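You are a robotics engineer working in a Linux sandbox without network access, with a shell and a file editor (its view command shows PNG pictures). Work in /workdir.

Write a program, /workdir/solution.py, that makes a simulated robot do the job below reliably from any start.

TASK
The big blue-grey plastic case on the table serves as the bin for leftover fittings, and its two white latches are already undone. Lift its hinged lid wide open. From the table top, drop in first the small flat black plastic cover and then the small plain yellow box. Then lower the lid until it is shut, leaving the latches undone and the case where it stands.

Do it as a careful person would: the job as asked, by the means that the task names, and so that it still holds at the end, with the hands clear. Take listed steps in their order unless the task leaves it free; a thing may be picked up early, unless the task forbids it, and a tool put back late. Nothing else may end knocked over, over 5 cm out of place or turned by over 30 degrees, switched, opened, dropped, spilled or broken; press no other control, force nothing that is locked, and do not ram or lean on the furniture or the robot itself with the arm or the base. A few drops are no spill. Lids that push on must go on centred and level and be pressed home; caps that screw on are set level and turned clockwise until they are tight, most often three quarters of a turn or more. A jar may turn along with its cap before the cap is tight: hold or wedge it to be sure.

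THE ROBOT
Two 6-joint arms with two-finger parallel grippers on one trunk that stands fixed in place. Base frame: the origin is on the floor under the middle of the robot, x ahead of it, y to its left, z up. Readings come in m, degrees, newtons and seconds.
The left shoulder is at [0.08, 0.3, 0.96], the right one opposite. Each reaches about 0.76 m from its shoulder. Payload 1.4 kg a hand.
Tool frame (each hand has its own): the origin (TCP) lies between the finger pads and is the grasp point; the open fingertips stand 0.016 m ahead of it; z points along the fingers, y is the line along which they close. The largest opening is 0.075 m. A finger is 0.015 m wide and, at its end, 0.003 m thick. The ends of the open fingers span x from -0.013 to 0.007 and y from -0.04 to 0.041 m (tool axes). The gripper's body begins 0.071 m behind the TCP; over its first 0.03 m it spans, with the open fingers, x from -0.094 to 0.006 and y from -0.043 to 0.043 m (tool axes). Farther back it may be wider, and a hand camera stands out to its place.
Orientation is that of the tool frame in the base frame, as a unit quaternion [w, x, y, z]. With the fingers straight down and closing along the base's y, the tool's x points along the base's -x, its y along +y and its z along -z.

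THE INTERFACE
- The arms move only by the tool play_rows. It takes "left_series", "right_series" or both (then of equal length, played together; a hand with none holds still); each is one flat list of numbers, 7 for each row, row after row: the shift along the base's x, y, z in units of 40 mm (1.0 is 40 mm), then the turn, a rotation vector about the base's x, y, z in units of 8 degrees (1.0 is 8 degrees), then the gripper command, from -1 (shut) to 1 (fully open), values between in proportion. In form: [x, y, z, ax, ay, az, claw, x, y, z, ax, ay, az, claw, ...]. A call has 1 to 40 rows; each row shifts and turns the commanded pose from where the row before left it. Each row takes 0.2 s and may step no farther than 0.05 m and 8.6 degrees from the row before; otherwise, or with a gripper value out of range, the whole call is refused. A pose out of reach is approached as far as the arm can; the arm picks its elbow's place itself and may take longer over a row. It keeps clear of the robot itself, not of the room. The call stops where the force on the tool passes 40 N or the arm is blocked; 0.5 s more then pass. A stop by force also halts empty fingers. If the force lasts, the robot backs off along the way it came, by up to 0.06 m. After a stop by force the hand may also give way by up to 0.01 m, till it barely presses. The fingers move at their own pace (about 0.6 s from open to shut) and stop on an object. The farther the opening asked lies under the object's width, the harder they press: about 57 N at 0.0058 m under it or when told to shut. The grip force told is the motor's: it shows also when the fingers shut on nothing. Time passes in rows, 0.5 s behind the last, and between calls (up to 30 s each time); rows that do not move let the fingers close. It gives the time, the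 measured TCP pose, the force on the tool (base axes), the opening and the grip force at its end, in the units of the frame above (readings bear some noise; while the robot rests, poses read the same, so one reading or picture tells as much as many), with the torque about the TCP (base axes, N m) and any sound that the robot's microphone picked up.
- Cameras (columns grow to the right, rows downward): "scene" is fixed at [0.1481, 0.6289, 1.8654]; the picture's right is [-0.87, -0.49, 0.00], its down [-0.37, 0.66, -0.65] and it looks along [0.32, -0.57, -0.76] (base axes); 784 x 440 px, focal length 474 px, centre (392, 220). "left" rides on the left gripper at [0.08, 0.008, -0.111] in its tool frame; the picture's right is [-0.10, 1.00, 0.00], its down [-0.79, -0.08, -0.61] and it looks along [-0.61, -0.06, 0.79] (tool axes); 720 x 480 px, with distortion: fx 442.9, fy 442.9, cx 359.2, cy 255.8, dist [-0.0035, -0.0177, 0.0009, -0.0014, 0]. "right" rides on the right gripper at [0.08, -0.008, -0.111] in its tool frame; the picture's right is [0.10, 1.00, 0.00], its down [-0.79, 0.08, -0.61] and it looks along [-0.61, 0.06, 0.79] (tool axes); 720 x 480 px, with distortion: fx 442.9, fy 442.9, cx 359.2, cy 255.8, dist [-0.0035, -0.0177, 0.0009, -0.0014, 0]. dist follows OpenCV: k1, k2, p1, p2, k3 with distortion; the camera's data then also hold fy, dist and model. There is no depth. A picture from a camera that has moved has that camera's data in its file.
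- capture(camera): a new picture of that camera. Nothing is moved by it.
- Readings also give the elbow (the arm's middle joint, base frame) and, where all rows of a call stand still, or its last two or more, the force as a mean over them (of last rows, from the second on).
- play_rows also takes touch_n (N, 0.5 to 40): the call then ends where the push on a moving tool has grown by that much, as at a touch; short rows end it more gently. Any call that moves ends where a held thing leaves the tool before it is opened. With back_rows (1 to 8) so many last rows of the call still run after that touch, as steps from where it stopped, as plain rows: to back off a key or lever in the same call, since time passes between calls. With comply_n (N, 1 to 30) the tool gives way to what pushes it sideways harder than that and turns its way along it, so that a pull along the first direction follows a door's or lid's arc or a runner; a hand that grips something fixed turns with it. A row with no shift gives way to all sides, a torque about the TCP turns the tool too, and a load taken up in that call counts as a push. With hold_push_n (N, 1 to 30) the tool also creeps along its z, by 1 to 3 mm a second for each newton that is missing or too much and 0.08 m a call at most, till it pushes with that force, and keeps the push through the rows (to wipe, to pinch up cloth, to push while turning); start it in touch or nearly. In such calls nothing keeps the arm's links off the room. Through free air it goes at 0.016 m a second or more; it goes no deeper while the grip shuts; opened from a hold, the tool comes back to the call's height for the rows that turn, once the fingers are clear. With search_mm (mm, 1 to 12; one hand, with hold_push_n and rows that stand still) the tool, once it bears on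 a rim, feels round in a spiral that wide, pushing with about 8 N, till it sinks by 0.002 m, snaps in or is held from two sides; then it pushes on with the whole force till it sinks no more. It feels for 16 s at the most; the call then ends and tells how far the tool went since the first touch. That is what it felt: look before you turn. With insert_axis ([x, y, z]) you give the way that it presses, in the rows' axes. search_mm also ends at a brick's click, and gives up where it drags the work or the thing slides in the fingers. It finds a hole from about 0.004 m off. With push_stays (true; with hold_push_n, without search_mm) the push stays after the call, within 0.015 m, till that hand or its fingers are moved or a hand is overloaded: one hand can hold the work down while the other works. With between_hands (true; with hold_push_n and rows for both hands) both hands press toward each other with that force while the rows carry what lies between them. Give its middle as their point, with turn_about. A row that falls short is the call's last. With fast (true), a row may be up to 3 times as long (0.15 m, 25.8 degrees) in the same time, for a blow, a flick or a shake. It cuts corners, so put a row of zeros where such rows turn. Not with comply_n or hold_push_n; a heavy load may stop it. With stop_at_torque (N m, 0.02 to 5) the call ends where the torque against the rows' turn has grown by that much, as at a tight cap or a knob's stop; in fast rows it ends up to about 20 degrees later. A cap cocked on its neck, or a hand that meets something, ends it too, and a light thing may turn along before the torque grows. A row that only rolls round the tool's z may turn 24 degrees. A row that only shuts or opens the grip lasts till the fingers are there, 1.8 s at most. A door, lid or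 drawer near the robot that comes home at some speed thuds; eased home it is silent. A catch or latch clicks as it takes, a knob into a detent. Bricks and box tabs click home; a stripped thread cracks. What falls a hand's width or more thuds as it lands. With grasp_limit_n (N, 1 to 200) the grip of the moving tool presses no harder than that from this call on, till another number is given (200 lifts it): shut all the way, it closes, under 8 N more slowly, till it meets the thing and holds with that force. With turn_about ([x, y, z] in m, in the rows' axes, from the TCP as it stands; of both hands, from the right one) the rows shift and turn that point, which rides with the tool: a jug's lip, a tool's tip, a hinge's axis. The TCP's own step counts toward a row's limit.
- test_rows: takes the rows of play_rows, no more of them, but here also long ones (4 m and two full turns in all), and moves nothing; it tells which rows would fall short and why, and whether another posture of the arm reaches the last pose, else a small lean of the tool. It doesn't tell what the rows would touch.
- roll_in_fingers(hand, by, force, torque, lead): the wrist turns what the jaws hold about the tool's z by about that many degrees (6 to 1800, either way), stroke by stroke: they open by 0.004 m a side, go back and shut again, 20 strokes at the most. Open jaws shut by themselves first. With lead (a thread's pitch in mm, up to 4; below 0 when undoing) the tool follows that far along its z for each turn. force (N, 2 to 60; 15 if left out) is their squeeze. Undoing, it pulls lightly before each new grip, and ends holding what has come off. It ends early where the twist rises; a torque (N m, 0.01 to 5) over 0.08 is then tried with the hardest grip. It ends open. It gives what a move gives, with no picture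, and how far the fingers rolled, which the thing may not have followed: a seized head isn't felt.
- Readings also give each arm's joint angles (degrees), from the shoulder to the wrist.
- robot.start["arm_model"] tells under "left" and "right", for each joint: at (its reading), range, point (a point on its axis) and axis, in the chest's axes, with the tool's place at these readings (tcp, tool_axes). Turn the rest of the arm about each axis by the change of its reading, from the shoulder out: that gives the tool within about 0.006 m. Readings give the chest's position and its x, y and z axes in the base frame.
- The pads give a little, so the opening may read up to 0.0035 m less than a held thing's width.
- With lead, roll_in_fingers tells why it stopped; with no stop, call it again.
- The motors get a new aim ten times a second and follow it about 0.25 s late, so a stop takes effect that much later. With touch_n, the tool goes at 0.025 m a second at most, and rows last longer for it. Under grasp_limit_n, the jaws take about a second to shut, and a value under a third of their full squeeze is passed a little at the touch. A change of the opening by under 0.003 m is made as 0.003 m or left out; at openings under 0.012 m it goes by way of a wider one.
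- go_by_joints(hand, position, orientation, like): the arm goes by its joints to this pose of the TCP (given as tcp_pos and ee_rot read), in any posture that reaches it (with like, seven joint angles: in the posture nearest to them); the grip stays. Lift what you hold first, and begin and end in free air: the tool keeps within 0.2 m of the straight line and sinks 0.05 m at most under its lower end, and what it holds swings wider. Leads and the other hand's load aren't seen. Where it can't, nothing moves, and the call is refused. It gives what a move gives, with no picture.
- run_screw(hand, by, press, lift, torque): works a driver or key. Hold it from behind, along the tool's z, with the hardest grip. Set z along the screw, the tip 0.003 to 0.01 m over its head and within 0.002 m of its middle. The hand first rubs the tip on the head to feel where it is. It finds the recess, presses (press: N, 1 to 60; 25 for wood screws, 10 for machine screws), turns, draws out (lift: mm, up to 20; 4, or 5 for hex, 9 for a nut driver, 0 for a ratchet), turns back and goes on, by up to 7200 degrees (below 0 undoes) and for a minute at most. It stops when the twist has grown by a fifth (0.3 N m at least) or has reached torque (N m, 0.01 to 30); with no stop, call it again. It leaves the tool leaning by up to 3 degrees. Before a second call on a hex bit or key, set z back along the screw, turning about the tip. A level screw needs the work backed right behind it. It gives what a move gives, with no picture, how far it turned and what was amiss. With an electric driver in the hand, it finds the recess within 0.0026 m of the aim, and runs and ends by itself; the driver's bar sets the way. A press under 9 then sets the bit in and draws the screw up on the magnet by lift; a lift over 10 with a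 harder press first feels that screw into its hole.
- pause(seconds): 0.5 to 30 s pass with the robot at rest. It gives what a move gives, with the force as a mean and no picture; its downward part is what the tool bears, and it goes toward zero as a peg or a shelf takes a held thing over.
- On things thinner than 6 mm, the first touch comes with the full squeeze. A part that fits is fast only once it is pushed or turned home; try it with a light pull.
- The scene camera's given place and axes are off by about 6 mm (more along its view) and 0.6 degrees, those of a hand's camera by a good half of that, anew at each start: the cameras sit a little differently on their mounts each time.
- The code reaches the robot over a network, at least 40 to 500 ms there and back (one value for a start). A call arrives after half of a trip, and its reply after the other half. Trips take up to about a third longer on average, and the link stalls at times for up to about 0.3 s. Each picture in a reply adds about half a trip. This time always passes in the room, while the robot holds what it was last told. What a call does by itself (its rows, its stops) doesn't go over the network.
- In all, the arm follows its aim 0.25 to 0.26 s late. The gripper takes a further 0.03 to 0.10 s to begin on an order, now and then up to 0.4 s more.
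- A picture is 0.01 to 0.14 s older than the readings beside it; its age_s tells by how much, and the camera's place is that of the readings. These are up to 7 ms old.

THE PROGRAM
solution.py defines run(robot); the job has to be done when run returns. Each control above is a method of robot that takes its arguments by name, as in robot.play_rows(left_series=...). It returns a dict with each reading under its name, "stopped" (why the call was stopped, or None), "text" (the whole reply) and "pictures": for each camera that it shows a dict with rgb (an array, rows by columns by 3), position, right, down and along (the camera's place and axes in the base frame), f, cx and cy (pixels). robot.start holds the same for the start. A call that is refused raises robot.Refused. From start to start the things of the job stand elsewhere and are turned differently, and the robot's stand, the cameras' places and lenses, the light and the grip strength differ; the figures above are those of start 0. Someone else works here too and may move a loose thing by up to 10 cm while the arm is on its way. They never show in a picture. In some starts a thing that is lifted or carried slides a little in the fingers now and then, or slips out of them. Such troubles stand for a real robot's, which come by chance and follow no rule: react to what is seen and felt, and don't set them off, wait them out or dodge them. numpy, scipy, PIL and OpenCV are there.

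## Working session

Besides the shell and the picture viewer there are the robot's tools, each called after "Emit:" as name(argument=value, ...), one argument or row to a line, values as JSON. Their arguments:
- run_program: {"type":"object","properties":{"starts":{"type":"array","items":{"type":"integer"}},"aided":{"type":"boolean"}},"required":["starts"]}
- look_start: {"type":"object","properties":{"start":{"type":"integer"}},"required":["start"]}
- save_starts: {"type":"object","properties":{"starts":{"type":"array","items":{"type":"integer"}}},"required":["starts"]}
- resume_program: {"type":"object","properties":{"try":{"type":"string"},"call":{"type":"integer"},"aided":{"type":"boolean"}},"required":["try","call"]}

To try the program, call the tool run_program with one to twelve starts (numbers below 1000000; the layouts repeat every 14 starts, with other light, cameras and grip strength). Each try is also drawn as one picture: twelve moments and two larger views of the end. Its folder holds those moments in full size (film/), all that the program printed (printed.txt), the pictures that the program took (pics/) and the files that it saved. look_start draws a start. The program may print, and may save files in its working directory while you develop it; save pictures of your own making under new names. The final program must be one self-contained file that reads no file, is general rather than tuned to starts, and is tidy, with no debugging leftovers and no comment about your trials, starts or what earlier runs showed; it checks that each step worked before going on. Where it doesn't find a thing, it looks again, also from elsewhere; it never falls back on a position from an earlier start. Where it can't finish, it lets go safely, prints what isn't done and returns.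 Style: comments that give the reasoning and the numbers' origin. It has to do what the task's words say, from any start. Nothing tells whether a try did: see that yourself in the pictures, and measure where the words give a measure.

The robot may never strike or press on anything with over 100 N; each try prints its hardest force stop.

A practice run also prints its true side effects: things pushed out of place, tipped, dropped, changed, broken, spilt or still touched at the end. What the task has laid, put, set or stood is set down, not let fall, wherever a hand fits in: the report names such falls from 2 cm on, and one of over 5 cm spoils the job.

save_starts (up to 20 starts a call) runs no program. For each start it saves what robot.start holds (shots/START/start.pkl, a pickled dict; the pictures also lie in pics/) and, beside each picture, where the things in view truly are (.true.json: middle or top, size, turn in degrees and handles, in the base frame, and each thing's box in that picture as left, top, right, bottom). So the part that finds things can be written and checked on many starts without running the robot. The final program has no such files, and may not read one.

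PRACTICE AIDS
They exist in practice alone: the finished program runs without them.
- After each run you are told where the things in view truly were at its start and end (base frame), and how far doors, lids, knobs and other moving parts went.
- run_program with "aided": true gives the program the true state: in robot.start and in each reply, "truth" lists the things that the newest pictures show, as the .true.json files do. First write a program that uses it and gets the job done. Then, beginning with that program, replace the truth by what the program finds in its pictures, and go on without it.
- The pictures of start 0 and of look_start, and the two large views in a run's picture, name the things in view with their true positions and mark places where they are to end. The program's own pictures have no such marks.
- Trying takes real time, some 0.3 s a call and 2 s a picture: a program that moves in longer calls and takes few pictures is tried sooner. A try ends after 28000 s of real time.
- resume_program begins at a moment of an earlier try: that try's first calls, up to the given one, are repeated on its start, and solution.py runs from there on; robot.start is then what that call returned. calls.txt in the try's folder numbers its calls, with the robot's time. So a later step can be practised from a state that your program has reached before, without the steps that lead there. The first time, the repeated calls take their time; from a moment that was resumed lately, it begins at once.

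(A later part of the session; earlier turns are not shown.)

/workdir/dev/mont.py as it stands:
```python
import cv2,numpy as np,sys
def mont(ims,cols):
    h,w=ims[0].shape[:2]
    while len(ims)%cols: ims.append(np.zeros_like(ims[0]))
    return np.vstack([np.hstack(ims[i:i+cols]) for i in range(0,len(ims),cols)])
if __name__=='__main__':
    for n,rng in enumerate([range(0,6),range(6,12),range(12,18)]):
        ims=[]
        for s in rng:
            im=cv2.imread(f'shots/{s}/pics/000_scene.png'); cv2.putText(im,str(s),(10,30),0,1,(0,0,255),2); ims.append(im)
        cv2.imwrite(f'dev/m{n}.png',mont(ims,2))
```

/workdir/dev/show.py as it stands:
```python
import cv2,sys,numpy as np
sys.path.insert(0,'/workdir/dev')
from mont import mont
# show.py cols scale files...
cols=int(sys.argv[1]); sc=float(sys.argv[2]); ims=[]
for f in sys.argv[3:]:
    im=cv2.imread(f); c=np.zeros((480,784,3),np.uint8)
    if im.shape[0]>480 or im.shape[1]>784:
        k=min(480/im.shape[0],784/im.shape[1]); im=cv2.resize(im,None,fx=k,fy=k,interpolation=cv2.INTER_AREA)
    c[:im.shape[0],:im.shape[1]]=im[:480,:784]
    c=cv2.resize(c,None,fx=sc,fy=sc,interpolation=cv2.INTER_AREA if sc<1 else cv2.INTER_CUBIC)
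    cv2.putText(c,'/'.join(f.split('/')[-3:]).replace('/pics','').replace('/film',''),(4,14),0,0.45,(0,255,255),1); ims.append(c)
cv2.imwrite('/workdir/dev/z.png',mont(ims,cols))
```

View /workdir/dev/z.png

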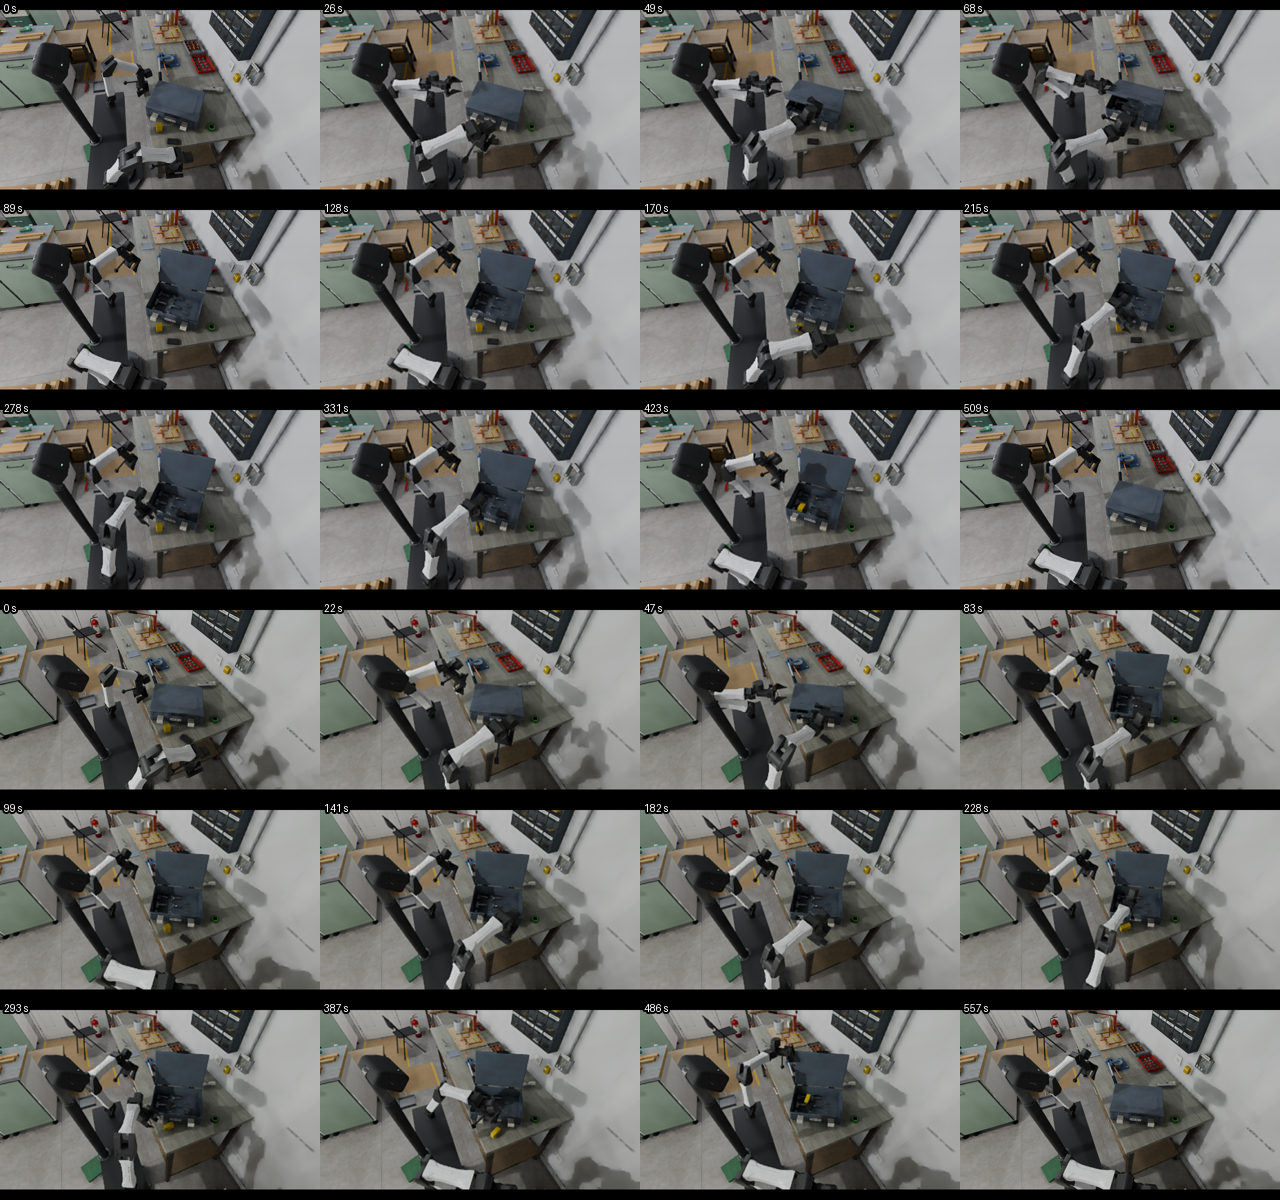

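Emit:
run_program(
  starts=[4014,4015,4016,4017,4018,4019,4020],
)

```text
start 4014: the program ran to its end; ended at 351 s after 149 calls; force stops 0; side effects: none; picture: runs/038_start4014/film.png
truly, at the start (base frame, m): hinge case lid middle [0.57, 0.209, 0.994], turned to -0.0 degrees (shut 0.0, open 100.0); stay cover middle [0.481, -0.072, 0.888], turned 144.0 degrees; hinge case middle [0.57, 0.21, 0.93], turned -30.0 degrees; bit box middle [0.41, 0.04, 0.919], turned -180.0 degrees; hinge case left latch middle [0.384, 0.107, 0.952], turned to 80.0 degrees (shut 0.0, open 80.0); socket parts drawer middle [0.524, 0.207, 0.749], slid to 0.0 (shut 0.0, open 0.372); hinge case right latch middle [0.574, -0.003, 0.952], turned to 80.0 degrees (shut 0.0, open 80.0); pipe bender lever middle [0.532, 0.642, 0.945], turned to 0.0 degrees (shut 0.0, open 100.0); small wall unit middle [0.41, -0.63, 0.725], turned -90.0 degrees; last length of the pipe in the bender middle [0.58, 0.624, 0.92], turned to 0.0 degrees (shut 0.0, open 30.0); breakers drawer middle [0.524, 0.662, 0.749], slid to 0.0 (shut 0.0, open 0.372); fourth length of the pipe in the bender middle [0.58, 0.708, 0.92], turned to 0.0 degrees (shut 0.0, open 23.0)
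truly, at the end (base frame, m): hinge case lid middle [0.57, 0.209, 0.994], turned to -0.0 degrees (shut 0.0, open 100.0); stay cover middle [0.561, 0.171, 0.905], turned 159.0 degrees; hinge case middle [0.57, 0.21, 0.93], turned -30.0 degrees; bit box middle [0.631, 0.237, 0.905], turned -73.0 degrees; cup hinge middle [0.509, 0.352, 0.895], turned -36.0 degrees; cup hinge middle [0.464, 0.274, 0.895], turned -28.0 degrees; cup hinge middle [0.419, 0.196, 0.895], turned -29.0 degrees; pipe bender lever middle [0.532, 0.642, 0.945], turned to 0.0 degrees (shut 0.0, open 100.0); last length of the pipe in the bender middle [0.58, 0.624, 0.92], turned to 0.0 degrees (shut 0.0, open 30.0); hinge case left latch middle [0.384, 0.108, 0.952], turned to 80.0 degrees (shut 0.0, open 80.0); cup hinge middle [0.612, 0.292, 0.895], turned -23.0 degrees; cup hinge middle [0.568, 0.215, 0.895], turned -35.0 degrees; small wall unit middle [0.41, -0.63, 0.725], turned -90.0 degrees; fourth length of the pipe in the bender middle [0.58, 0.708, 0.92], turned to 0.0 degrees (shut 0.0, open 23.0); cup hinge middle [0.522, 0.135, 0.895], turned -32.0 degrees; third length of the pipe in the bender middle [0.58, 0.731, 0.92], turned to 0.0 degrees (shut 0.0, open 23.0)
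truly, parts that move: hinge case lid turns from 0 (shut) to 100 (open) degrees: -0 at the start, -0 to 97 on the way, -0 at the end; hinge case left latch turns from 0 (shut) to 80 (open) degrees: 80 at the start, 80 to 80 on the way, 80 at the end; socket parts drawer slides from 0 (shut) to 372 (open) mm: 0 at the start, 0 to 0 on the way, 0 at the end; hinge case right latch turns from 0 (shut) to 80 (open) degrees: 80 at the start, 80 to 80 on the way, 80 at the end; pipe bender lever turns from 0 (shut) to 100 (open) degrees: 0 at the start, 0 to 0 on the way, 0 at the end; last length of the pipe in the bender turns from 0 (shut) to 30 (open) degrees: 0 at the start, 0 to 0 on the way, 0 at the end; breakers drawer slides from 0 (shut) to 372 (open) mm: 0 at the start, 0 to 0 on the way, 0 at the end; fourth length of the pipe in the bender turns from 0 (shut) to 23 (open) degrees: 0 at the start, 0 to 0 on the way, 0 at the end
Done: the cover and the box are in the case, and its lid is shut.

start 4015: the program ran to its end; ended at 392 s after 163 calls; force stops 0; side effects: none; picture: runs/038_start4015/film.png
truly, at the start (base frame, m): hinge case lid middle [0.57, 0.159, 0.994], turned to -0.0 degrees (shut 0.0, open 100.0); stay cover middle [0.396, -0.117, 0.888], turned 13.0 degrees; hinge case middle [0.57, 0.16, 0.93], turned -30.0 degrees; bit box middle [0.41, -0.01, 0.919], turned -180.0 degrees; hinge case right latch middle [0.574, -0.053, 0.952], turned to 80.0 degrees (shut 0.0, open 80.0); pipe bender lever middle [0.532, 0.592, 0.945], turned to 0.0 degrees (shut 0.0, open 100.0); hinge case left latch middle [0.384, 0.057, 0.952], turned to 80.0 degrees (shut 0.0, open 80.0); socket parts drawer middle [0.524, 0.157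, 0.749], slid to 0.0 (shut 0.0, open 0.372); last length of the pipe in the bender middle [0.58, 0.574, 0.92], turned to 0.0 degrees (shut 0.0, open 30.0); breakers drawer middle [0.524, 0.612, 0.749], slid to 0.0 (shut 0.0, open 0.372); small wall unit middle [0.41, -0.68, 0.725], turned -90.0 degrees; pipe bender roller middle [0.556, 0.71, 0.92], turned to 0.0 degrees (shut 0.0, open 360.0)
truly, at the end (base frame, m): hinge case lid middle [0.573, 0.159, 0.994], turned to -0.0 degrees (shut 0.0, open 100.0); stay cover middle [0.581, 0.106, 0.898], turned -35.0 degrees; hinge case middle [0.573, 0.159, 0.93], turned -30.0 degrees; bit box middle [0.459, 0.156, 0.913], turned 150.0 degrees; pipe bender lever middle [0.532, 0.592, 0.945], turned to 0.0 degrees (shut 0.0, open 100.0); last length of the pipe in the bender middle [0.58, 0.574, 0.92], turned to 0.0 degrees (shut 0.0, open 30.0); pipe bender roller middle [0.556, 0.71, 0.92], turned to 0.0 degrees (shut 0.0, open 360.0); cup hinge middle [0.615, 0.241, 0.895], turned -24.0 degrees; hinge case left latch middle [0.387, 0.057, 0.952], turned to 80.0 degrees (shut 0.0, open 80.0); breakers drawer middle [0.524, 0.612, 0.749], slid to 0.0 (shut 0.0, open 0.372); cup hinge middle [0.571, 0.164, 0.895], turned -35.0 degrees; small wall unit middle [0.41, -0.68, 0.725], turned -90.0 degrees
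truly, parts that move: hinge case lid turns from 0 (shut) to 100 (open) degrees: -0 at the start, -0 to 97.3 on the way, -0 at the end; hinge case right latch turns from 0 (shut) to 80 (open) degrees: 80 at the start, 80 to 80 on the way, 80 at the end; pipe bender lever turns from 0 (shut) to 100 (open) degrees: 0 at the start, 0 to 0 on the way, 0 at the end; hinge case left latch turns from 0 (shut) to 80 (open) degrees: 80 at the start, 80 to 80 on the way, 80 at the end; socket parts drawer slides from 0 (shut) to 372 (open) mm: 0 at the start, 0 to 0 on the way, 0 at the end; last length of the pipe in the bender turns from 0 (shut) to 30 (open) degrees: 0 at the start, 0 to 0 on the way, 0 at the end; breakers drawer slides from 0 (shut) to 372 (open) mm: 0 at the start, 0 to 0 on the way, 0 at the end; pipe bender roller turns from 0 (shut) to 360 (open) degrees: 0 at the start, 0 to 0 on the way, 0 at the end
The black cover is not where it was seen.
Done: the cover and the box are in the case, and its lid is shut.

start 4016: the program ran to its end; ended at 386 s after 147 calls; force stops 0; side effects: none; picture: runs/038_start4016/film.png
truly, at the start (base frame, m): hinge case lid middle [0.57, 0.159, 0.994], turned to -0.0 degrees (shut 0.0, open 100.0); stay cover middle [0.432, -0.131, 0.888], turned -17.0 degrees; hinge case middle [0.57, 0.16, 0.93], turned -30.0 degrees; bit box middle [0.41, -0.01, 0.919], turned -180.0 degrees; hinge case right latch middle [0.574, -0.053, 0.952], turned to 80.0 degrees (shut 0.0, open 80.0); pipe bender lever middle [0.532, 0.592, 0.945], turned to 0.0 degrees (shut 0.0, open 100.0); hinge case left latch middle [0.384, 0.057, 0.952], turned to 80.0 degrees (shut 0.0, open 80.0); socket parts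 drawer middle [0.524, 0.157, 0.749], slid to 0.0 (shut 0.0, open 0.372); last length of the pipe in the bender middle [0.58, 0.574, 0.92], turned to 0.0 degrees (shut 0.0, open 30.0); breakers drawer middle [0.524, 0.612, 0.749], slid to 0.0 (shut 0.0, open 0.372); fourth length of the pipe in the bender middle [0.58, 0.658, 0.92], turned to 0.0 degrees (shut 0.0, open 23.0); small wall unit middle [0.41, -0.68, 0.725], turned -90.0 degrees; third length of the pipe in the bender middle [0.58, 0.681, 0.92], turned to 0.0 degrees (shut 0.0, open 23.0)
truly, at the end (base frame, m): hinge case lid middle [0.57, 0.159, 0.994], turned to -0.0 degrees (shut 0.0, open 100.0); stay cover middle [0.544, 0.124, 0.902], turned -50.0 degrees; hinge case middle [0.57, 0.16, 0.93], turned -30.0 degrees; bit box middle [0.455, 0.171, 0.911], turned 151.0 degrees; pipe bender lever middle [0.532, 0.592, 0.945], turned to 0.0 degrees (shut 0.0, open 100.0); cup hinge middle [0.509, 0.302, 0.895], turned -36.0 degrees; cup hinge middle [0.464, 0.224, 0.895], turned -28.0 degrees; last length of the pipe in the bender middle [0.58, 0.574, 0.92], turned to 0.0 degrees (shut 0.0, open 30.0); fourth length of the pipe in the bender middle [0.58, 0.658, 0.92], turned to 0.0 degrees (shut 0.0, open 23.0); third length of the pipe in the bender middle [0.58, 0.681, 0.92], turned to 0.0 degrees (shut 0.0, open 23.0); cup hinge middle [0.612, 0.241, 0.895], turned -24.0 degrees; hinge case left latch middle [0.384, 0.058, 0.952], turned to 80.0 degrees (shut 0.0, open 80.0); cup hinge middle [0.568, 0.165, 0.895], turned -35.0 degrees; small wall unit middle [0.41, -0.68, 0.725], turned -90.0 degrees
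truly, parts that move: hinge case lid turns from 0 (shut) to 100 (open) degrees: -0 at the start, -0 to 97 on the way, -0 at the end; hinge case right latch turns from 0 (shut) to 80 (open) degrees: 80 at the start, 80 to 80 on the way, 80 at the end; pipe bender lever turns from 0 (shut) to 100 (open) degrees: 0 at the start, 0 to 0 on the way, 0 at the end; hinge case left latch turns from 0 (shut) to 80 (open) degrees: 80 at the start, 80 to 80 on the way, 80 at the end; socket parts drawer slides from 0 (shut) to 372 (open) mm: 0 at the start, 0 to 0 on the way, 0 at the end; last length of the pipe in the bender turns from 0 (shut) to 30 (open) degrees: 0 at the start, 0 to 0 on the way, 0 at the end; breakers drawer slides from 0 (shut) to 372 (open) mm: 0 at the start, 0 to 0 on the way, 0 at the end; fourth length of the pipe in the bender turns from 0 (shut) to 23 (open) degrees: 0 at the start, 0 to 0 on the way, 0 at the end
Done: the cover and the box are in the case, and its lid is shut.

start 4017: the program ran to its end; ended at 359 s after 146 calls; force stops 0; side effects: none; picture: runs/038_start4017/film.png
truly, at the start (base frame, m): hinge case lid middle [0.57, 0.109, 0.994], turned to -0.0 degrees (shut 0.0, open 100.0); stay cover middle [0.407, -0.181, 0.888], turned -144.0 degrees; hinge case middle [0.57, 0.11, 0.93], turned -30.0 degrees; bit box middle [0.41, -0.06, 0.919], turned -180.0 degrees; hinge case right latch middle [0.574, -0.103, 0.952], turned to 80.0 degrees (shut 0.0, open 80.0); hinge case left latch middle [0.384, 0.007, 0.952], turned to 80.0 degrees (shut 0.0, open 80.0); socket parts drawer middle [0.524, 0.107, 0.749], slid to 0.0 (shut 0.0, open 0.372); pipe bender lever middle [0.532, 0.542, 0.945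], turned to 0.0 degrees (shut 0.0, open 100.0); last length of the pipe in the bender middle [0.58, 0.524, 0.92], turned to 0.0 degrees (shut 0.0, open 30.0); breakers drawer middle [0.524, 0.562, 0.749], slid to 0.0 (shut 0.0, open 0.372); insulating tape middle [0.79, -0.11, 0.889], turned -90.0 degrees
truly, at the end (base frame, m): hinge case lid middle [0.572, 0.109, 0.994], turned to -0.0 degrees (shut 0.0, open 100.0); stay cover middle [0.621, 0.115, 0.905], turned 133.0 degrees; hinge case middle [0.572, 0.109, 0.93], turned -30.0 degrees; bit box middle [0.513, 0.1, 0.912], turned -41.0 degrees; pipe bender lever middle [0.532, 0.542, 0.945], turned to 0.0 degrees (shut 0.0, open 100.0); last length of the pipe in the bender middle [0.58, 0.524, 0.92], turned to 0.0 degrees (shut 0.0, open 30.0); cup hinge middle [0.511, 0.251, 0.895], turned -36.0 degrees; cup hinge middle [0.466, 0.173, 0.895], turned -28.0 degrees; cup hinge middle [0.421, 0.095, 0.895], turned -29.0 degrees; cup hinge middle [0.615, 0.191, 0.895], turned -24.0 degrees
truly, parts that move: hinge case lid turns from 0 (shut) to 100 (open) degrees: -0 at the start, -0 to 97 on the way, -0 at the end; hinge case right latch turns from 0 (shut) to 80 (open) degrees: 80 at the start, 80 to 80 on the way, 80 at the end; hinge case left latch turns from 0 (shut) to 80 (open) degrees: 80 at the start, 80 to 80 on the way, 80 at the end; socket parts drawer slides from 0 (shut) to 372 (open) mm: 0 at the start, 0 to 0 on the way, 0 at the end; pipe bender lever turns from 0 (shut) to 100 (open) degrees: 0 at the start, 0 to 0 on the way, 0 at the end; last length of the pipe in the bender turns from 0 (shut) to 30 (open) degrees: 0 at the start, 0 to 0 on the way, 0 at the end; breakers drawer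 slides from 0 (shut) to 372 (open) mm: 0 at the start, 0 to 0 on the way, 0 at the end
Done: the cover and the box are in the case, and its lid is shut.

start 4018: the program ran to its end; ended at 372 s after 145 calls; force stops 0; side effects: none; picture: runs/038_start4018/film.png
truly, at the start (base frame, m): hinge case lid middle [0.57, 0.109, 0.994], turned to -0.0 degrees (shut 0.0, open 100.0); stay cover middle [0.384, -0.188, 0.888], turned 175.0 degrees; hinge case middle [0.57, 0.11, 0.93], turned -30.0 degrees; bit box middle [0.41, -0.06, 0.919], turned -180.0 degrees; hinge case right latch middle [0.574, -0.103, 0.952], turned to 80.0 degrees (shut 0.0, open 80.0); hinge case left latch middle [0.384, 0.007, 0.952], turned to 80.0 degrees (shut 0.0, open 80.0); socket parts drawer middle [0.524, 0.107, 0.749], slid to 0.0 (shut 0.0, open 0.372); pipe bender lever middle [0.532, 0.542, 0.945], turned to 0.0 degrees (shut 0.0, open 100.0); last length of the pipe in the bender middle [0.58, 0.524, 0.92], turned to 0.0 degrees (shut 0.0, open 30.0); breakers drawer middle [0.524, 0.562, 0.749], slid to 0.0 (shut 0.0, open 0.372); fourth length of the pipe in the bender middle [0.58, 0.608, 0.92], turned to 0.0 degrees (shut 0.0, open 23.0); third length of the pipe in the bender middle [0.58, 0.631, 0.92], turned to 0.0 degrees (shut 0.0, open 23.0); insulating tape middle [0.79, -0.11, 0.889], turned -90.0 degrees
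truly, at the end (base frame, m): hinge case lid middle [0.57, 0.11, 0.994], turned to -0.0 degrees (shut 0.0, open 100.0); stay cover middle [0.584, 0.052, 0.895], turned 126.0 degrees; hinge case middle [0.57, 0.11, 0.93], turned -30.0 degrees; bit box middle [0.469, 0.113, 0.912], turned -3.0 degrees; pipe bender lever middle [0.532, 0.542, 0.945], turned to 0.0 degrees (shut 0.0, open 100.0); cup hinge middle [0.509, 0.252, 0.895], turned -36.0 degrees; last length of the pipe in the bender middle [0.58, 0.524, 0.92], turned to 0.0 degrees (shut 0.0, open 30.0); cup hinge middle [0.464, 0.174, 0.895], turned -28.0 degrees; fourth length of the pipe in the bender middle [0.58, 0.608, 0.92], turned to 0.0 degrees (shut 0.0, open 23.0); third length of the pipe in the bender middle [0.58, 0.631, 0.92], turned to 0.0 degrees (shut 0.0, open 23.0); second length of the pipe in the bender middle [0.58, 0.655, 0.92], turned to 0.0 degrees (shut 0.0, open 23.0); cup hinge middle [0.419, 0.096, 0.895], turned -29.0 degrees
truly, parts that move: hinge case lid turns from 0 (shut) to 100 (open) degrees: -0 at the start, -0 to 94.9 on the way, -0 at the end; hinge case right latch turns from 0 (shut) to 80 (open) degrees: 80 at the start, 80 to 80 on the way, 80 at the end; hinge case left latch turns from 0 (shut) to 80 (open) degrees: 80 at the start, 80 to 80 on the way, 80 at the end; socket parts drawer slides from 0 (shut) to 372 (open) mm: 0 at the start, 0 to 0 on the way, 0 at the end; pipe bender lever turns from 0 (shut) to 100 (open) degrees: 0 at the start, 0 to 0 on the way, 0 at the end; last length of the pipe in the bender turns from 0 (shut) to 30 (open) degrees: 0 at the start, 0 to 0 on the way, 0 at the end; breakers drawer slides from 0 (shut) to 372 (open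) mm: 0 at the start, 0 to 0 on the way, 0 at the end; fourth length of the pipe in the bender turns from 0 (shut) to 23 (open) degrees: 0 at the start, 0 to 0 on the way, 0 at the end
Done: the cover and the box are in the case, and its lid is shut.

start 4019: the program ran to its end; ended at 447 s after 156 calls; force stops 0; side effects: none; picture: runs/038_start4019/film.png
truly, at the start (base frame, m): hinge case lid middle [0.57, 0.159, 0.994], turned to -0.0 degrees (shut 0.0, open 100.0); stay cover middle [0.373, -0.121, 0.888], turned 72.0 degrees; hinge case middle [0.57, 0.16, 0.93], turned -30.0 degrees; bit box middle [0.41, -0.01, 0.919], turned -180.0 degrees; hinge case right latch middle [0.574, -0.053, 0.952], turned to 80.0 degrees (shut 0.0, open 80.0); pipe bender lever middle [0.532, 0.592, 0.945], turned to 0.0 degrees (shut 0.0, open 100.0); hinge case left latch middle [0.384, 0.057, 0.952], turned to 80.0 degrees (shut 0.0, open 80.0); socket parts drawer middle [0.524, 0.157, 0.749], slid to 0.0 (shut 0.0, open 0.372); last length of the pipe in the bender middle [0.58, 0.574, 0.92], turned to 0.0 degrees (shut 0.0, open 30.0); breakers drawer middle [0.524, 0.612, 0.749], slid to 0.0 (shut 0.0, open 0.372); fourth length of the pipe in the bender middle [0.58, 0.658, 0.92], turned to 0.0 degrees (shut 0.0, open 23.0); small wall unit middle [0.41, -0.68, 0.725], turned -90.0 degrees
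truly, at the end (base frame, m): hinge case lid middle [0.571, 0.159, 0.994], turned to -0.0 degrees (shut 0.0, open 100.0); stay cover middle [0.513, 0.172, 0.908], turned 71.0 degrees; hinge case middle [0.572, 0.16, 0.93], turned -30.0 degrees; bit box middle [0.58, 0.102, 0.92], turned -55.0 degrees; pipe bender lever middle [0.532, 0.592, 0.945], turned to 0.0 degrees (shut 0.0, open 100.0); cup hinge middle [0.511, 0.302, 0.895], turned -36.0 degrees; cup hinge middle [0.466, 0.224, 0.895], turned -28.0 degrees; last length of the pipe in the bender middle [0.58, 0.574, 0.92], turned to 0.0 degrees (shut 0.0, open 30.0); cup hinge middle [0.421, 0.146, 0.895], turned -29.0 degrees; fourth length of the pipe in the bender middle [0.58, 0.658, 0.92], turned to 0.0 degrees (shut 0.0, open 23.0); cup hinge middle [0.614, 0.241, 0.895], turned -24.0 degrees; hinge case left latch middle [0.385, 0.057, 0.952], turned to 80.0 degrees (shut 0.0, open 80.0); breakers drawer middle [0.524, 0.612, 0.749], slid to 0.0 (shut 0.0, open 0.372); cup hinge middle [0.57, 0.164, 0.895], turned -35.0 degrees; small wall unit middle [0.41, -0.68, 0.725], turned -90.0 degrees
truly, parts that move: hinge case lid turns from 0 (shut) to 100 (open) degrees: -0 at the start, -0 to 97.4 on the way, -0 at the end; hinge case right latch turns from 0 (shut) to 80 (open) degrees: 80 at the start, 80 to 80 on the way, 80 at the end; pipe bender lever turns from 0 (shut) to 100 (open) degrees: 0 at the start, 0 to 0 on the way, 0 at the end; hinge case left latch turns from 0 (shut) to 80 (open) degrees: 80 at the start, 80 to 80 on the way, 80 at the end; socket parts drawer slides from 0 (shut) to 372 (open) mm: 0 at the start, 0 to 0 on the way, 0 at the end; last length of the pipe in the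 bender turns from 0 (shut) to 30 (open) degrees: 0 at the start, 0 to 0 on the way, 0 at the end; breakers drawer slides from 0 (shut) to 372 (open) mm: 0 at the start, 0 to 0 on the way, 0 at the end; fourth length of the pipe in the bender turns from 0 (shut) to 23 (open) degrees: 0 at the start, 0 to 0 on the way, 0 at the end
Done: the cover and the box are in the case, and its lid is shut.

start 4020: the program ran to its end; ended at 382 s after 153 calls; force stops 0; side effects: none; picture: runs/038_start4020/film.png
truly, at the start (base frame, m): hinge case lid middle [0.57, 0.159, 0.994], turned to -0.0 degrees (shut 0.0, open 100.0); stay cover middle [0.396, -0.116, 0.888], turned 12.0 degrees; hinge case middle [0.57, 0.16, 0.93], turned -30.0 degrees; bit box middle [0.41, -0.01, 0.919], turned -180.0 degrees; hinge case right latch middle [0.574, -0.053, 0.952], turned to 80.0 degrees (shut 0.0, open 80.0); pipe bender lever middle [0.532, 0.592, 0.945], turned to 0.0 degrees (shut 0.0, open 100.0); hinge case left latch middle [0.384, 0.057, 0.952], turned to 80.0 degrees (shut 0.0, open 80.0); socket parts drawer middle [0.524, 0.157, 0.749], slid to 0.0 (shut 0.0, open 0.372); last length of the pipe in the bender middle [0.58, 0.574, 0.92], turned to 0.0 degrees (shut 0.0, open 30.0); breakers drawer middle [0.524, 0.612, 0.749], slid to 0.0 (shut 0.0, open 0.372); fourth length of the pipe in the bender middle [0.58, 0.658, 0.92], turned to 0.0 degrees (shut 0.0, open 23.0); small wall unit middle [0.41, -0.68, 0.725], turned -90.0 degrees; third length of the pipe in the bender middle [0.58, 0.681, 0.92], turned to 0.0 degrees (shut 0.0, open 23.0)
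truly, at the end (base frame, m): hinge case lid middle [0.57, 0.159, 0.994], turned to -0.0 degrees (shut 0.0, open 100.0); stay cover middle [0.564, 0.239, 0.905], turned 56.0 degrees; hinge case middle [0.57, 0.16, 0.93], turned -30.0 degrees; bit box middle [0.603, 0.181, 0.913], turned -68.0 degrees; pipe bender lever middle [0.532, 0.592, 0.945], turned to 0.0 degrees (shut 0.0, open 100.0); cup hinge middle [0.509, 0.302, 0.895], turned -36.0 degrees; cup hinge middle [0.464, 0.224, 0.895], turned -28.0 degrees; last length of the pipe in the bender middle [0.58, 0.574, 0.92], turned to 0.0 degrees (shut 0.0, open 30.0); cup hinge middle [0.419, 0.146, 0.895], turned -29.0 degrees; fourth length of the pipe in the bender middle [0.58, 0.658, 0.92], turned to 0.0 degrees (shut 0.0, open 23.0); third length of the pipe in the bender middle [0.58, 0.681, 0.92], turned to 0.0 degrees (shut 0.0, open 23.0); cup hinge middle [0.612, 0.241, 0.895], turned -24.0 degrees; hinge case left latch middle [0.384, 0.058, 0.952], turned to 80.0 degrees (shut 0.0, open 80.0); cup hinge middle [0.568, 0.164, 0.895], turned -35.0 degrees; small wall unit middle [0.41, -0.68, 0.725], turned -90.0 degrees
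truly, parts that move: hinge case lid turns from 0 (shut) to 100 (open) degrees: -0 at the start, -0 to 97.5 on the way, -0 at the end; hinge case right latch turns from 0 (shut) to 80 (open) degrees: 80 at the start, 80 to 80 on the way, 80 at the end; pipe bender lever turns from 0 (shut) to 100 (open) degrees: 0 at the start, 0 to 0 on the way, 0 at the end; hinge case left latch turns from 0 (shut) to 80 (open) degrees: 80 at the start, 80 to 80 on the way, 80 at the end; socket parts drawer slides from 0 (shut) to 372 (open) mm: 0 at the start, 0 to 0 on the way, 0 at the end; last length of the pipe in the bender turns from 0 (shut) to 30 (open) degrees: 0 at the start, 0 to 0 on the way, 0 at the end; breakers drawer slides from 0 (shut) to 372 (open) mm: 0 at the start, 0 to 0 on the way, 0 at the end; fourth length of the pipe in the bender turns from 0 (shut) to 23 (open) degrees: 0 at the start, 0 to 0 on the way, 0 at the end
Done: the cover and the box are in the case, and its lid is shut.
```

```bash
cd /workdir; R=runs/037_start4011/pics; python3 dev/show.py 4 0.62 $R/060_right.png $R/072_right.png $R/079_right.png $R/084_right.png $R/100_right.png $R/104_right.png $R/109_right.png $R/136_left.png $R/141_right.png $R/145_right.png $R/161_right.png $R/166_left.png $R/172_right.png $R/189_right.png $R/198_left.png $R/220_right.png; grep capture runs/037_start4011/calls.txt | tr '\n' ' '
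```

```text
6 11.0 s capture 9 17.2 s capture 12 23.1 s capture 15 28.6 s capture 19 37.3 s capture 22 40.7 s capture 30 51.8 s capture 43 87.8 s capture 46 94.5 s capture 50 108.1 s capture 54 127.5 s capture 57 132.0 s capture 60 142.0 s capture 64 152.6 s capture 78 172.8 s capture 81 183.1 s capture 85 192.3 s capture 108 243.4 s capture 112 262.4 s capture 116 273.2 s capture 130 293.8 s capture 134 309.0 s capture 139 326.1 s capture 155 347.2 s capture 158 355.3 s capture 163 368.7 s capture 184 401.4 s capture 188 415.3 s capture 192 423.9 s capture 212 462.5 s capture 216 472.8 s capture 226 501.4 s capture 229 506.6 s capture 247 542.2 s capture 250 550.2 s capture 
```

View /workdir/dev/z.png

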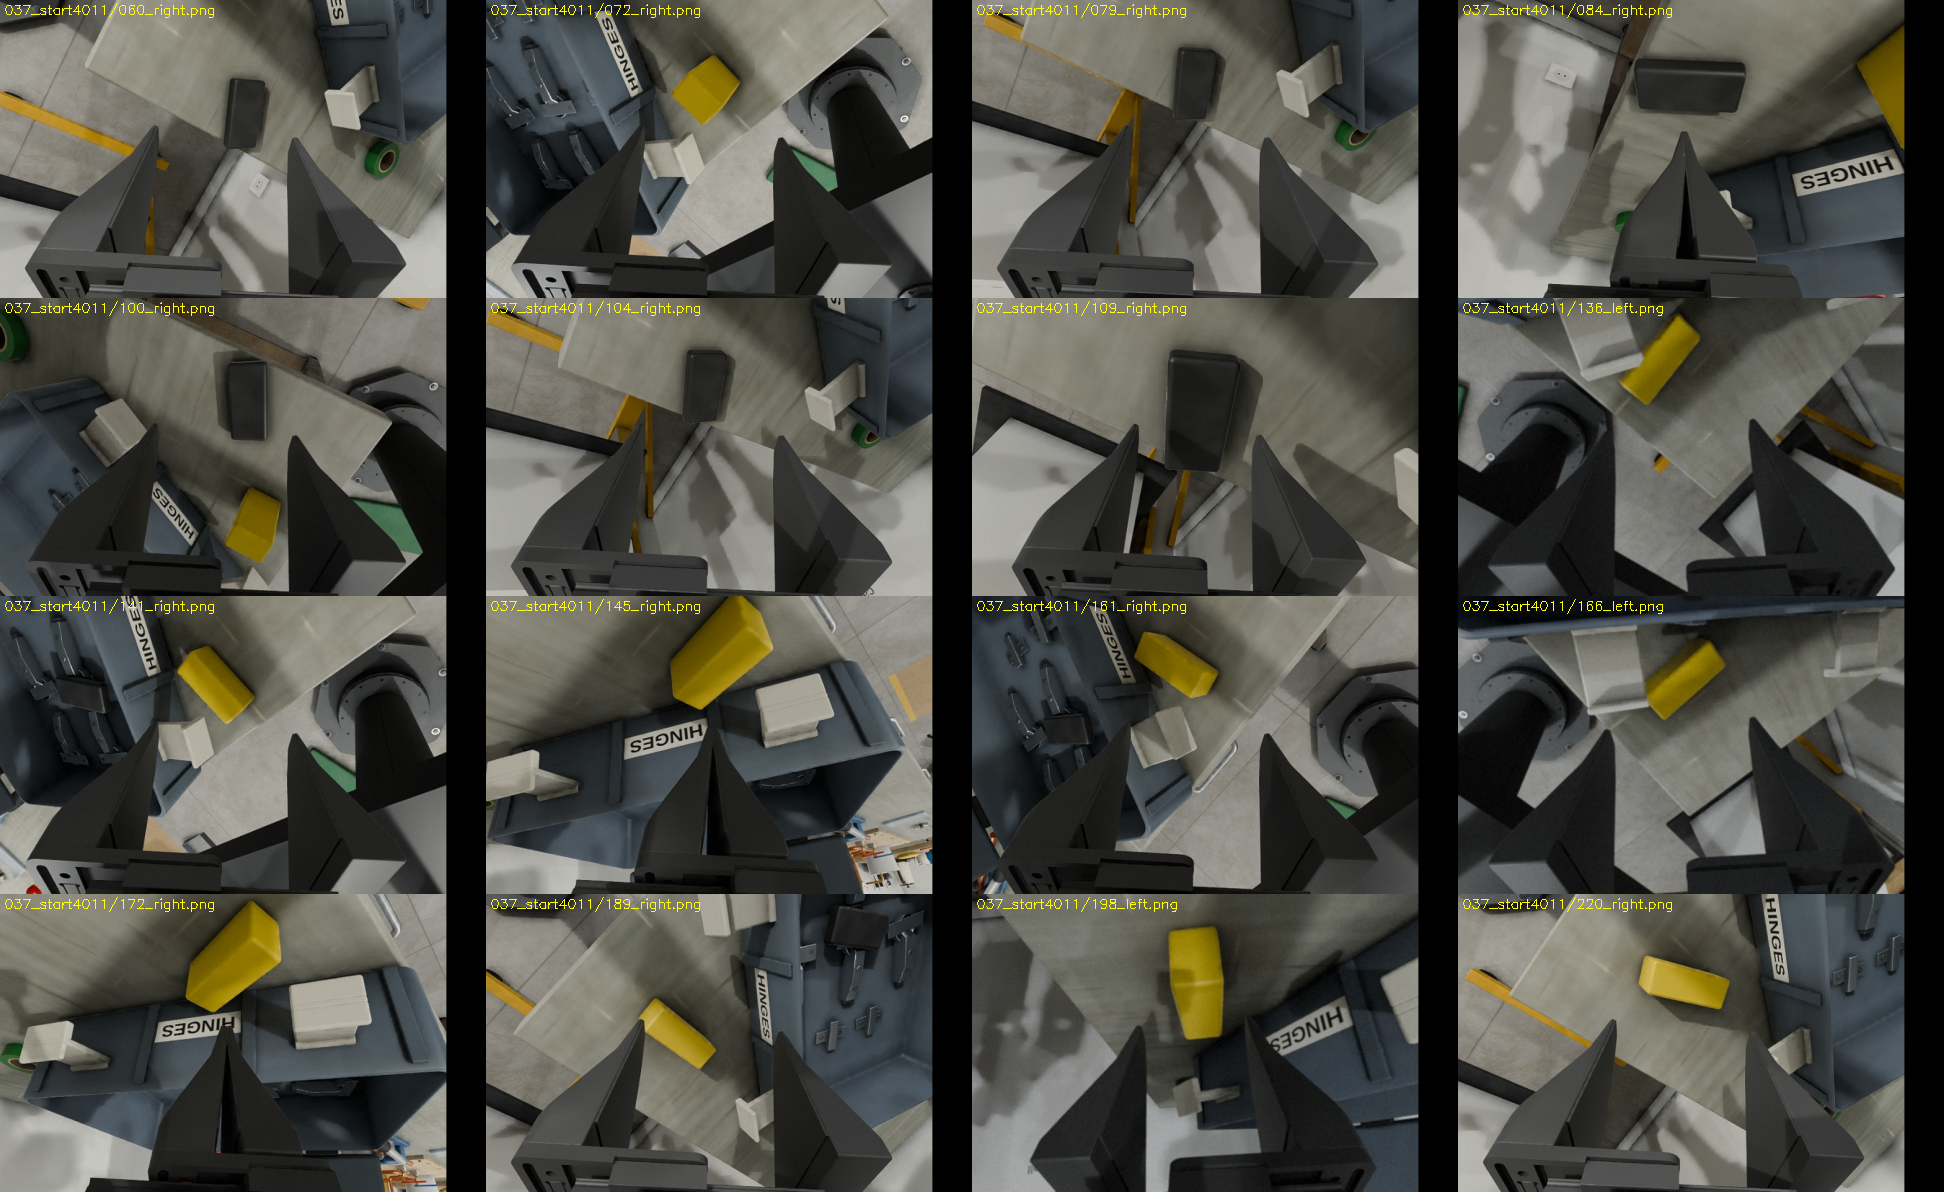

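```bash
cd /workdir; cp solution.py old/final_15600aaa.py; sed -n 78,108p runs/037_start4011/calls.txt | tr '\n' ';'; cat > solution.py <<'E'
def run(robot):
    s = robot.start
    print(s["clock"], s["right_tcp_pos"], s["right_ee_rot"], s["right_width"], s["right_joint angles"], s["right_elbow"])
    for cam in ("scene", "right", "left"):
        r = robot.capture(camera=cam)
        print(cam, [t for t in r["truth"] if t["name"] in ("bit box", "stay cover")])
E
```

```text
78 172.8 s capture;79 181.9 s play_rows;80 183.0 s pause;81 183.1 s capture;82 189.0 s play_rows;83 191.2 s play_rows;84 192.2 s pause;85 192.3 s capture;86 194.3 s play_rows;87 195.5 s play_rows;88 196.3 s play_rows;89 197.1 s play_rows;90 197.9 s play_rows;91 198.7 s play_rows;92 199.5 s play_rows;93 200.3 s play_rows;94 201.1 s play_rows;95 201.9 s play_rows;96 204.9 s play_rows;97 206.1 s play_rows;98 208.7 s play_rows;99 216.1 s play_rows;100 219.5 s play_rows;101 220.7 s play_rows;102 222.1 s play_rows;103 223.9 s play_rows;104 228.3 s play_rows;105 234.0 s play_rows;106 242.2 s play_rows;107 243.3 s pause;108 243.4 s capture;
```

Emit:
resume_program(
  try="037_start4011",
  call=85,
  aided=true,
)

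```text
start 4011: the program ran to its end; ended at 193 s after 3 calls; force stops 0; side effects: none; picture: runs/039_start4011/film.png
truly, at the start (base frame, m): hinge case lid middle [0.57, 0.159, 0.994], turned to -0.0 degrees (shut 0.0, open 100.0); stay cover middle [0.503, -0.121, 0.888], turned 116.0 degrees; hinge case middle [0.57, 0.16, 0.93], turned -30.0 degrees; bit box middle [0.41, -0.01, 0.919], turned -180.0 degrees; hinge case right latch middle [0.574, -0.053, 0.952], turned to 80.0 degrees (shut 0.0, open 80.0); pipe bender lever middle [0.532, 0.592, 0.945], turned to 0.0 degrees (shut 0.0, open 100.0); hinge case left latch middle [0.384, 0.057, 0.952], turned to 80.0 degrees (shut 0.0, open 80.0); socket parts drawer middle [0.524, 0.157, 0.749], slid to 0.0 (shut 0.0, open 0.372); last length of the pipe in the bender middle [0.58, 0.574, 0.92], turned to 0.0 degrees (shut 0.0, open 30.0); breakers drawer middle [0.524, 0.612, 0.749], slid to 0.0 (shut 0.0, open 0.372); small wall unit middle [0.41, -0.68, 0.725], turned -90.0 degrees; pipe bender roller middle [0.556, 0.71, 0.92], turned to 0.0 degrees (shut 0.0, open 360.0)
truly, at the end (base frame, m): hinge case lid middle [0.659, 0.315, 1.127], turned to 96.8 degrees (shut 0.0, open 100.0); stay cover middle [0.473, -0.118, 0.888], turned 116.0 degrees; hinge case middle [0.57, 0.16, 0.93], turned -30.0 degrees; bit box middle [0.41, -0.01, 0.919], turned -180.0 degrees; hinge case right latch middle [0.574, -0.052, 0.952], turned to 80.0 degrees (shut 0.0, open 80.0); hinge case left latch middle [0.384, 0.058, 0.952], turned to 80.0 degrees (shut 0.0, open 80.0); cup hinge middle [0.522, 0.085, 0.895], turned -32.0 degrees; hinge plate middle [0.636, 0.095, 0.889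], turned -36.0 degrees; cup hinge middle [0.419, 0.146, 0.895], turned -29.0 degrees; cup hinge middle [0.568, 0.165, 0.895], turned -35.0 degrees; pipe bender lever middle [0.532, 0.592, 0.945], turned to 0.0 degrees (shut 0.0, open 100.0); cup hinge middle [0.509, 0.302, 0.895], turned -36.0 degrees; insulating tape middle [0.79, -0.06, 0.889], turned -90.0 degrees; socket parts drawer middle [0.524, 0.157, 0.749], slid to 0.0 (shut 0.0, open 0.372); cup hinge middle [0.464, 0.224, 0.895], turned -28.0 degrees; hinge plate middle [0.673, 0.158, 0.889], turned -30.0 degrees
truly, parts that move: hinge case lid turns from 0 (shut) to 100 (open) degrees: -0 at the start, -0 to 96.8 on the way, 96.8 at the end; hinge case right latch turns from 0 (shut) to 80 (open) degrees: 80 at the start, 80 to 80 on the way, 80 at the end; pipe bender lever turns from 0 (shut) to 100 (open) degrees: 0 at the start, 0 to 0 on the way, 0 at the end; hinge case left latch turns from 0 (shut) to 80 (open) degrees: 80 at the start, 80 to 80 on the way, 80 at the end; socket parts drawer slides from 0 (shut) to 372 (open) mm: 0 at the start, 0 to 0 on the way, 0 at the end; last length of the pipe in the bender turns from 0 (shut) to 30 (open) degrees: 0 at the start, 0 to 0 on the way, 0 at the end; breakers drawer slides from 0 (shut) to 372 (open) mm: 0 at the start, 0 to 0 on the way, 0 at the end; pipe bender roller turns from 0 (shut) to 360 (open) degrees: 0 at the start, 0 to 0 on the way, 0 at the end
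192.3 [0.4746, -0.1224, 0.9258] [-0.014, 0.536, 0.844, -0.019] 0.0659 [17.7, 47.7, 0.0, 49.7, 85.3, 90.2, 82.6] [0.2651, -0.2351, 1.1382]
scene [{'name': 'stay cover', 'centre': [0.473, -0.118, 0.888], 'size': [0.08, 0.04, 0.016], 'yaw': 116.0, 'tilt': 0, 'foot_top_z': [0.88, 0.896]}, {'name': 'bit box', 'centre': [0.41, -0.01, 0.919], 'size': [0.042, 0.03, 0.078], 'yaw': -180.0, 'tilt': 0, 'foot_top_z': [0.88, 0.958]}]
right [{'name': 'stay cover', 'centre': [0.473, -0.118, 0.888], 'size': [0.08, 0.04, 0.016], 'yaw': 116.0, 'tilt': 0, 'foot_top_z': [0.88, 0.896]}, {'name': 'bit box', 'centre': [0.41, -0.01, 0.919], 'size': [0.042, 0.03, 0.078], 'yaw': -180.0, 'tilt': 0, 'foot_top_z': [0.88, 0.958]}]
left [{'name': 'stay cover', 'centre': [0.473, -0.118, 0.888], 'size': [0.08, 0.04, 0.016], 'yaw': 116.0, 'tilt': 0, 'foot_top_z': [0.88, 0.896]}, {'name': 'bit box', 'centre': [0.41, -0.01, 0.919], 'size': [0.042, 0.03, 0.078], 'yaw': -180.0, 'tilt': 0, 'foot_top_z': [0.88, 0.958]}]
```

Emit:
resume_program(
  try="037_start4011",
  call=98,
  aided=true,
)

```text
start 4011: the program ran to its end; ended at 209 s after 3 calls; force stops 0; side effects: loose stay cover is still touched; picture: runs/040_start4011/film.png
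truly, at the start (base frame, m): hinge case lid middle [0.57, 0.159, 0.994], turned to -0.0 degrees (shut 0.0, open 100.0); stay cover middle [0.503, -0.121, 0.888], turned 116.0 degrees; hinge case middle [0.57, 0.16, 0.93], turned -30.0 degrees; bit box middle [0.41, -0.01, 0.919], turned -180.0 degrees; hinge case right latch middle [0.574, -0.053, 0.952], turned to 80.0 degrees (shut 0.0, open 80.0); pipe bender lever middle [0.532, 0.592, 0.945], turned to 0.0 degrees (shut 0.0, open 100.0); hinge case left latch middle [0.384, 0.057, 0.952], turned to 80.0 degrees (shut 0.0, open 80.0); socket parts drawer middle [0.524, 0.157, 0.749], slid to 0.0 (shut 0.0, open 0.372); last length of the pipe in the bender middle [0.58, 0.574, 0.92], turned to 0.0 degrees (shut 0.0, open 30.0); breakers drawer middle [0.524, 0.612, 0.749], slid to 0.0 (shut 0.0, open 0.372); small wall unit middle [0.41, -0.68, 0.725], turned -90.0 degrees; pipe bender roller middle [0.556, 0.71, 0.92], turned to 0.0 degrees (shut 0.0, open 360.0)
truly, at the end (base frame, m): hinge case lid middle [0.659, 0.315, 1.127], turned to 96.8 degrees (shut 0.0, open 100.0); stay cover middle [0.475, -0.118, 1.016], turned 115.0 degrees; hinge case middle [0.57, 0.16, 0.93], turned -30.0 degrees; bit box middle [0.41, -0.01, 0.919], turned -180.0 degrees; hinge case right latch middle [0.574, -0.052, 0.952], turned to 80.0 degrees (shut 0.0, open 80.0); hinge case left latch middle [0.384, 0.058, 0.952], turned to 80.0 degrees (shut 0.0, open 80.0); cup hinge middle [0.522, 0.085, 0.895], turned -32.0 degrees; hinge plate middle [0.636, 0.095, 0.889], turned -36.0 degrees; cup hinge middle [0.419, 0.146, 0.895], turned -29.0 degrees; pipe bender lever middle [0.532, 0.592, 0.945], turned to 0.0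 degrees (shut 0.0, open 100.0); cup hinge middle [0.509, 0.302, 0.895], turned -36.0 degrees; cup hinge middle [0.568, 0.165, 0.895], turned -35.0 degrees; cup hinge middle [0.464, 0.224, 0.895], turned -28.0 degrees; insulating tape middle [0.79, -0.06, 0.889], turned -90.0 degrees; last length of the pipe in the bender middle [0.58, 0.574, 0.92], turned to 0.0 degrees (shut 0.0, open 30.0); hinge plate middle [0.673, 0.158, 0.889], turned -30.0 degrees
truly, parts that move: hinge case lid turns from 0 (shut) to 100 (open) degrees: -0 at the start, -0 to 96.8 on the way, 96.8 at the end; hinge case right latch turns from 0 (shut) to 80 (open) degrees: 80 at the start, 80 to 80 on the way, 80 at the end; pipe bender lever turns from 0 (shut) to 100 (open) degrees: 0 at the start, 0 to 0 on the way, 0 at the end; hinge case left latch turns from 0 (shut) to 80 (open) degrees: 80 at the start, 80 to 80 on the way, 80 at the end; socket parts drawer slides from 0 (shut) to 372 (open) mm: 0 at the start, 0 to 0 on the way, 0 at the end; last length of the pipe in the bender turns from 0 (shut) to 30 (open) degrees: 0 at the start, 0 to 0 on the way, 0 at the end; breakers drawer slides from 0 (shut) to 372 (open) mm: 0 at the start, 0 to 0 on the way, 0 at the end; pipe bender roller turns from 0 (shut) to 360 (open) degrees: 0 at the start, 0 to 0 on the way, 0 at the end
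208.7 [0.4758, -0.1237, 1.0186] [0.079, 0.535, 0.836, 0.093] 0.0397 [17.5, 30.3, 0.0, 58.5, 77.2, 90.2, 82.7] [0.206, -0.2539, 1.188]
scene [{'name': 'stay cover', 'centre': [0.475, -0.118, 1.016], 'size': [0.08, 0.04, 0.016], 'yaw': 115.0, 'tilt': 17, 'foot_top_z': [1.001, 1.03]}, {'name': 'bit box', 'centre': [0.41, -0.01, 0.919], 'size': [0.042, 0.03, 0.078], 'yaw': -180.0, 'tilt': 0, 'foot_top_z': [0.88, 0.958]}]
right [{'name': 'stay cover', 'centre': [0.475, -0.118, 1.016], 'size': [0.08, 0.04, 0.016], 'yaw': 115.0, 'tilt': 17, 'foot_top_z': [1.001, 1.03]}, {'name': 'bit box', 'centre': [0.41, -0.01, 0.919], 'size': [0.042, 0.03, 0.078], 'yaw': -180.0, 'tilt': 0, 'foot_top_z': [0.88, 0.958]}]
left [{'name': 'stay cover', 'centre': [0.475, -0.118, 1.016], 'size': [0.08, 0.04, 0.016], 'yaw': 115.0, 'tilt': 17, 'foot_top_z': [1.001, 1.03]}, {'name': 'bit box', 'centre': [0.41, -0.01, 0.919], 'size': [0.042, 0.03, 0.078], 'yaw': -180.0, 'tilt': 0, 'foot_top_z': [0.88, 0.958]}]
```

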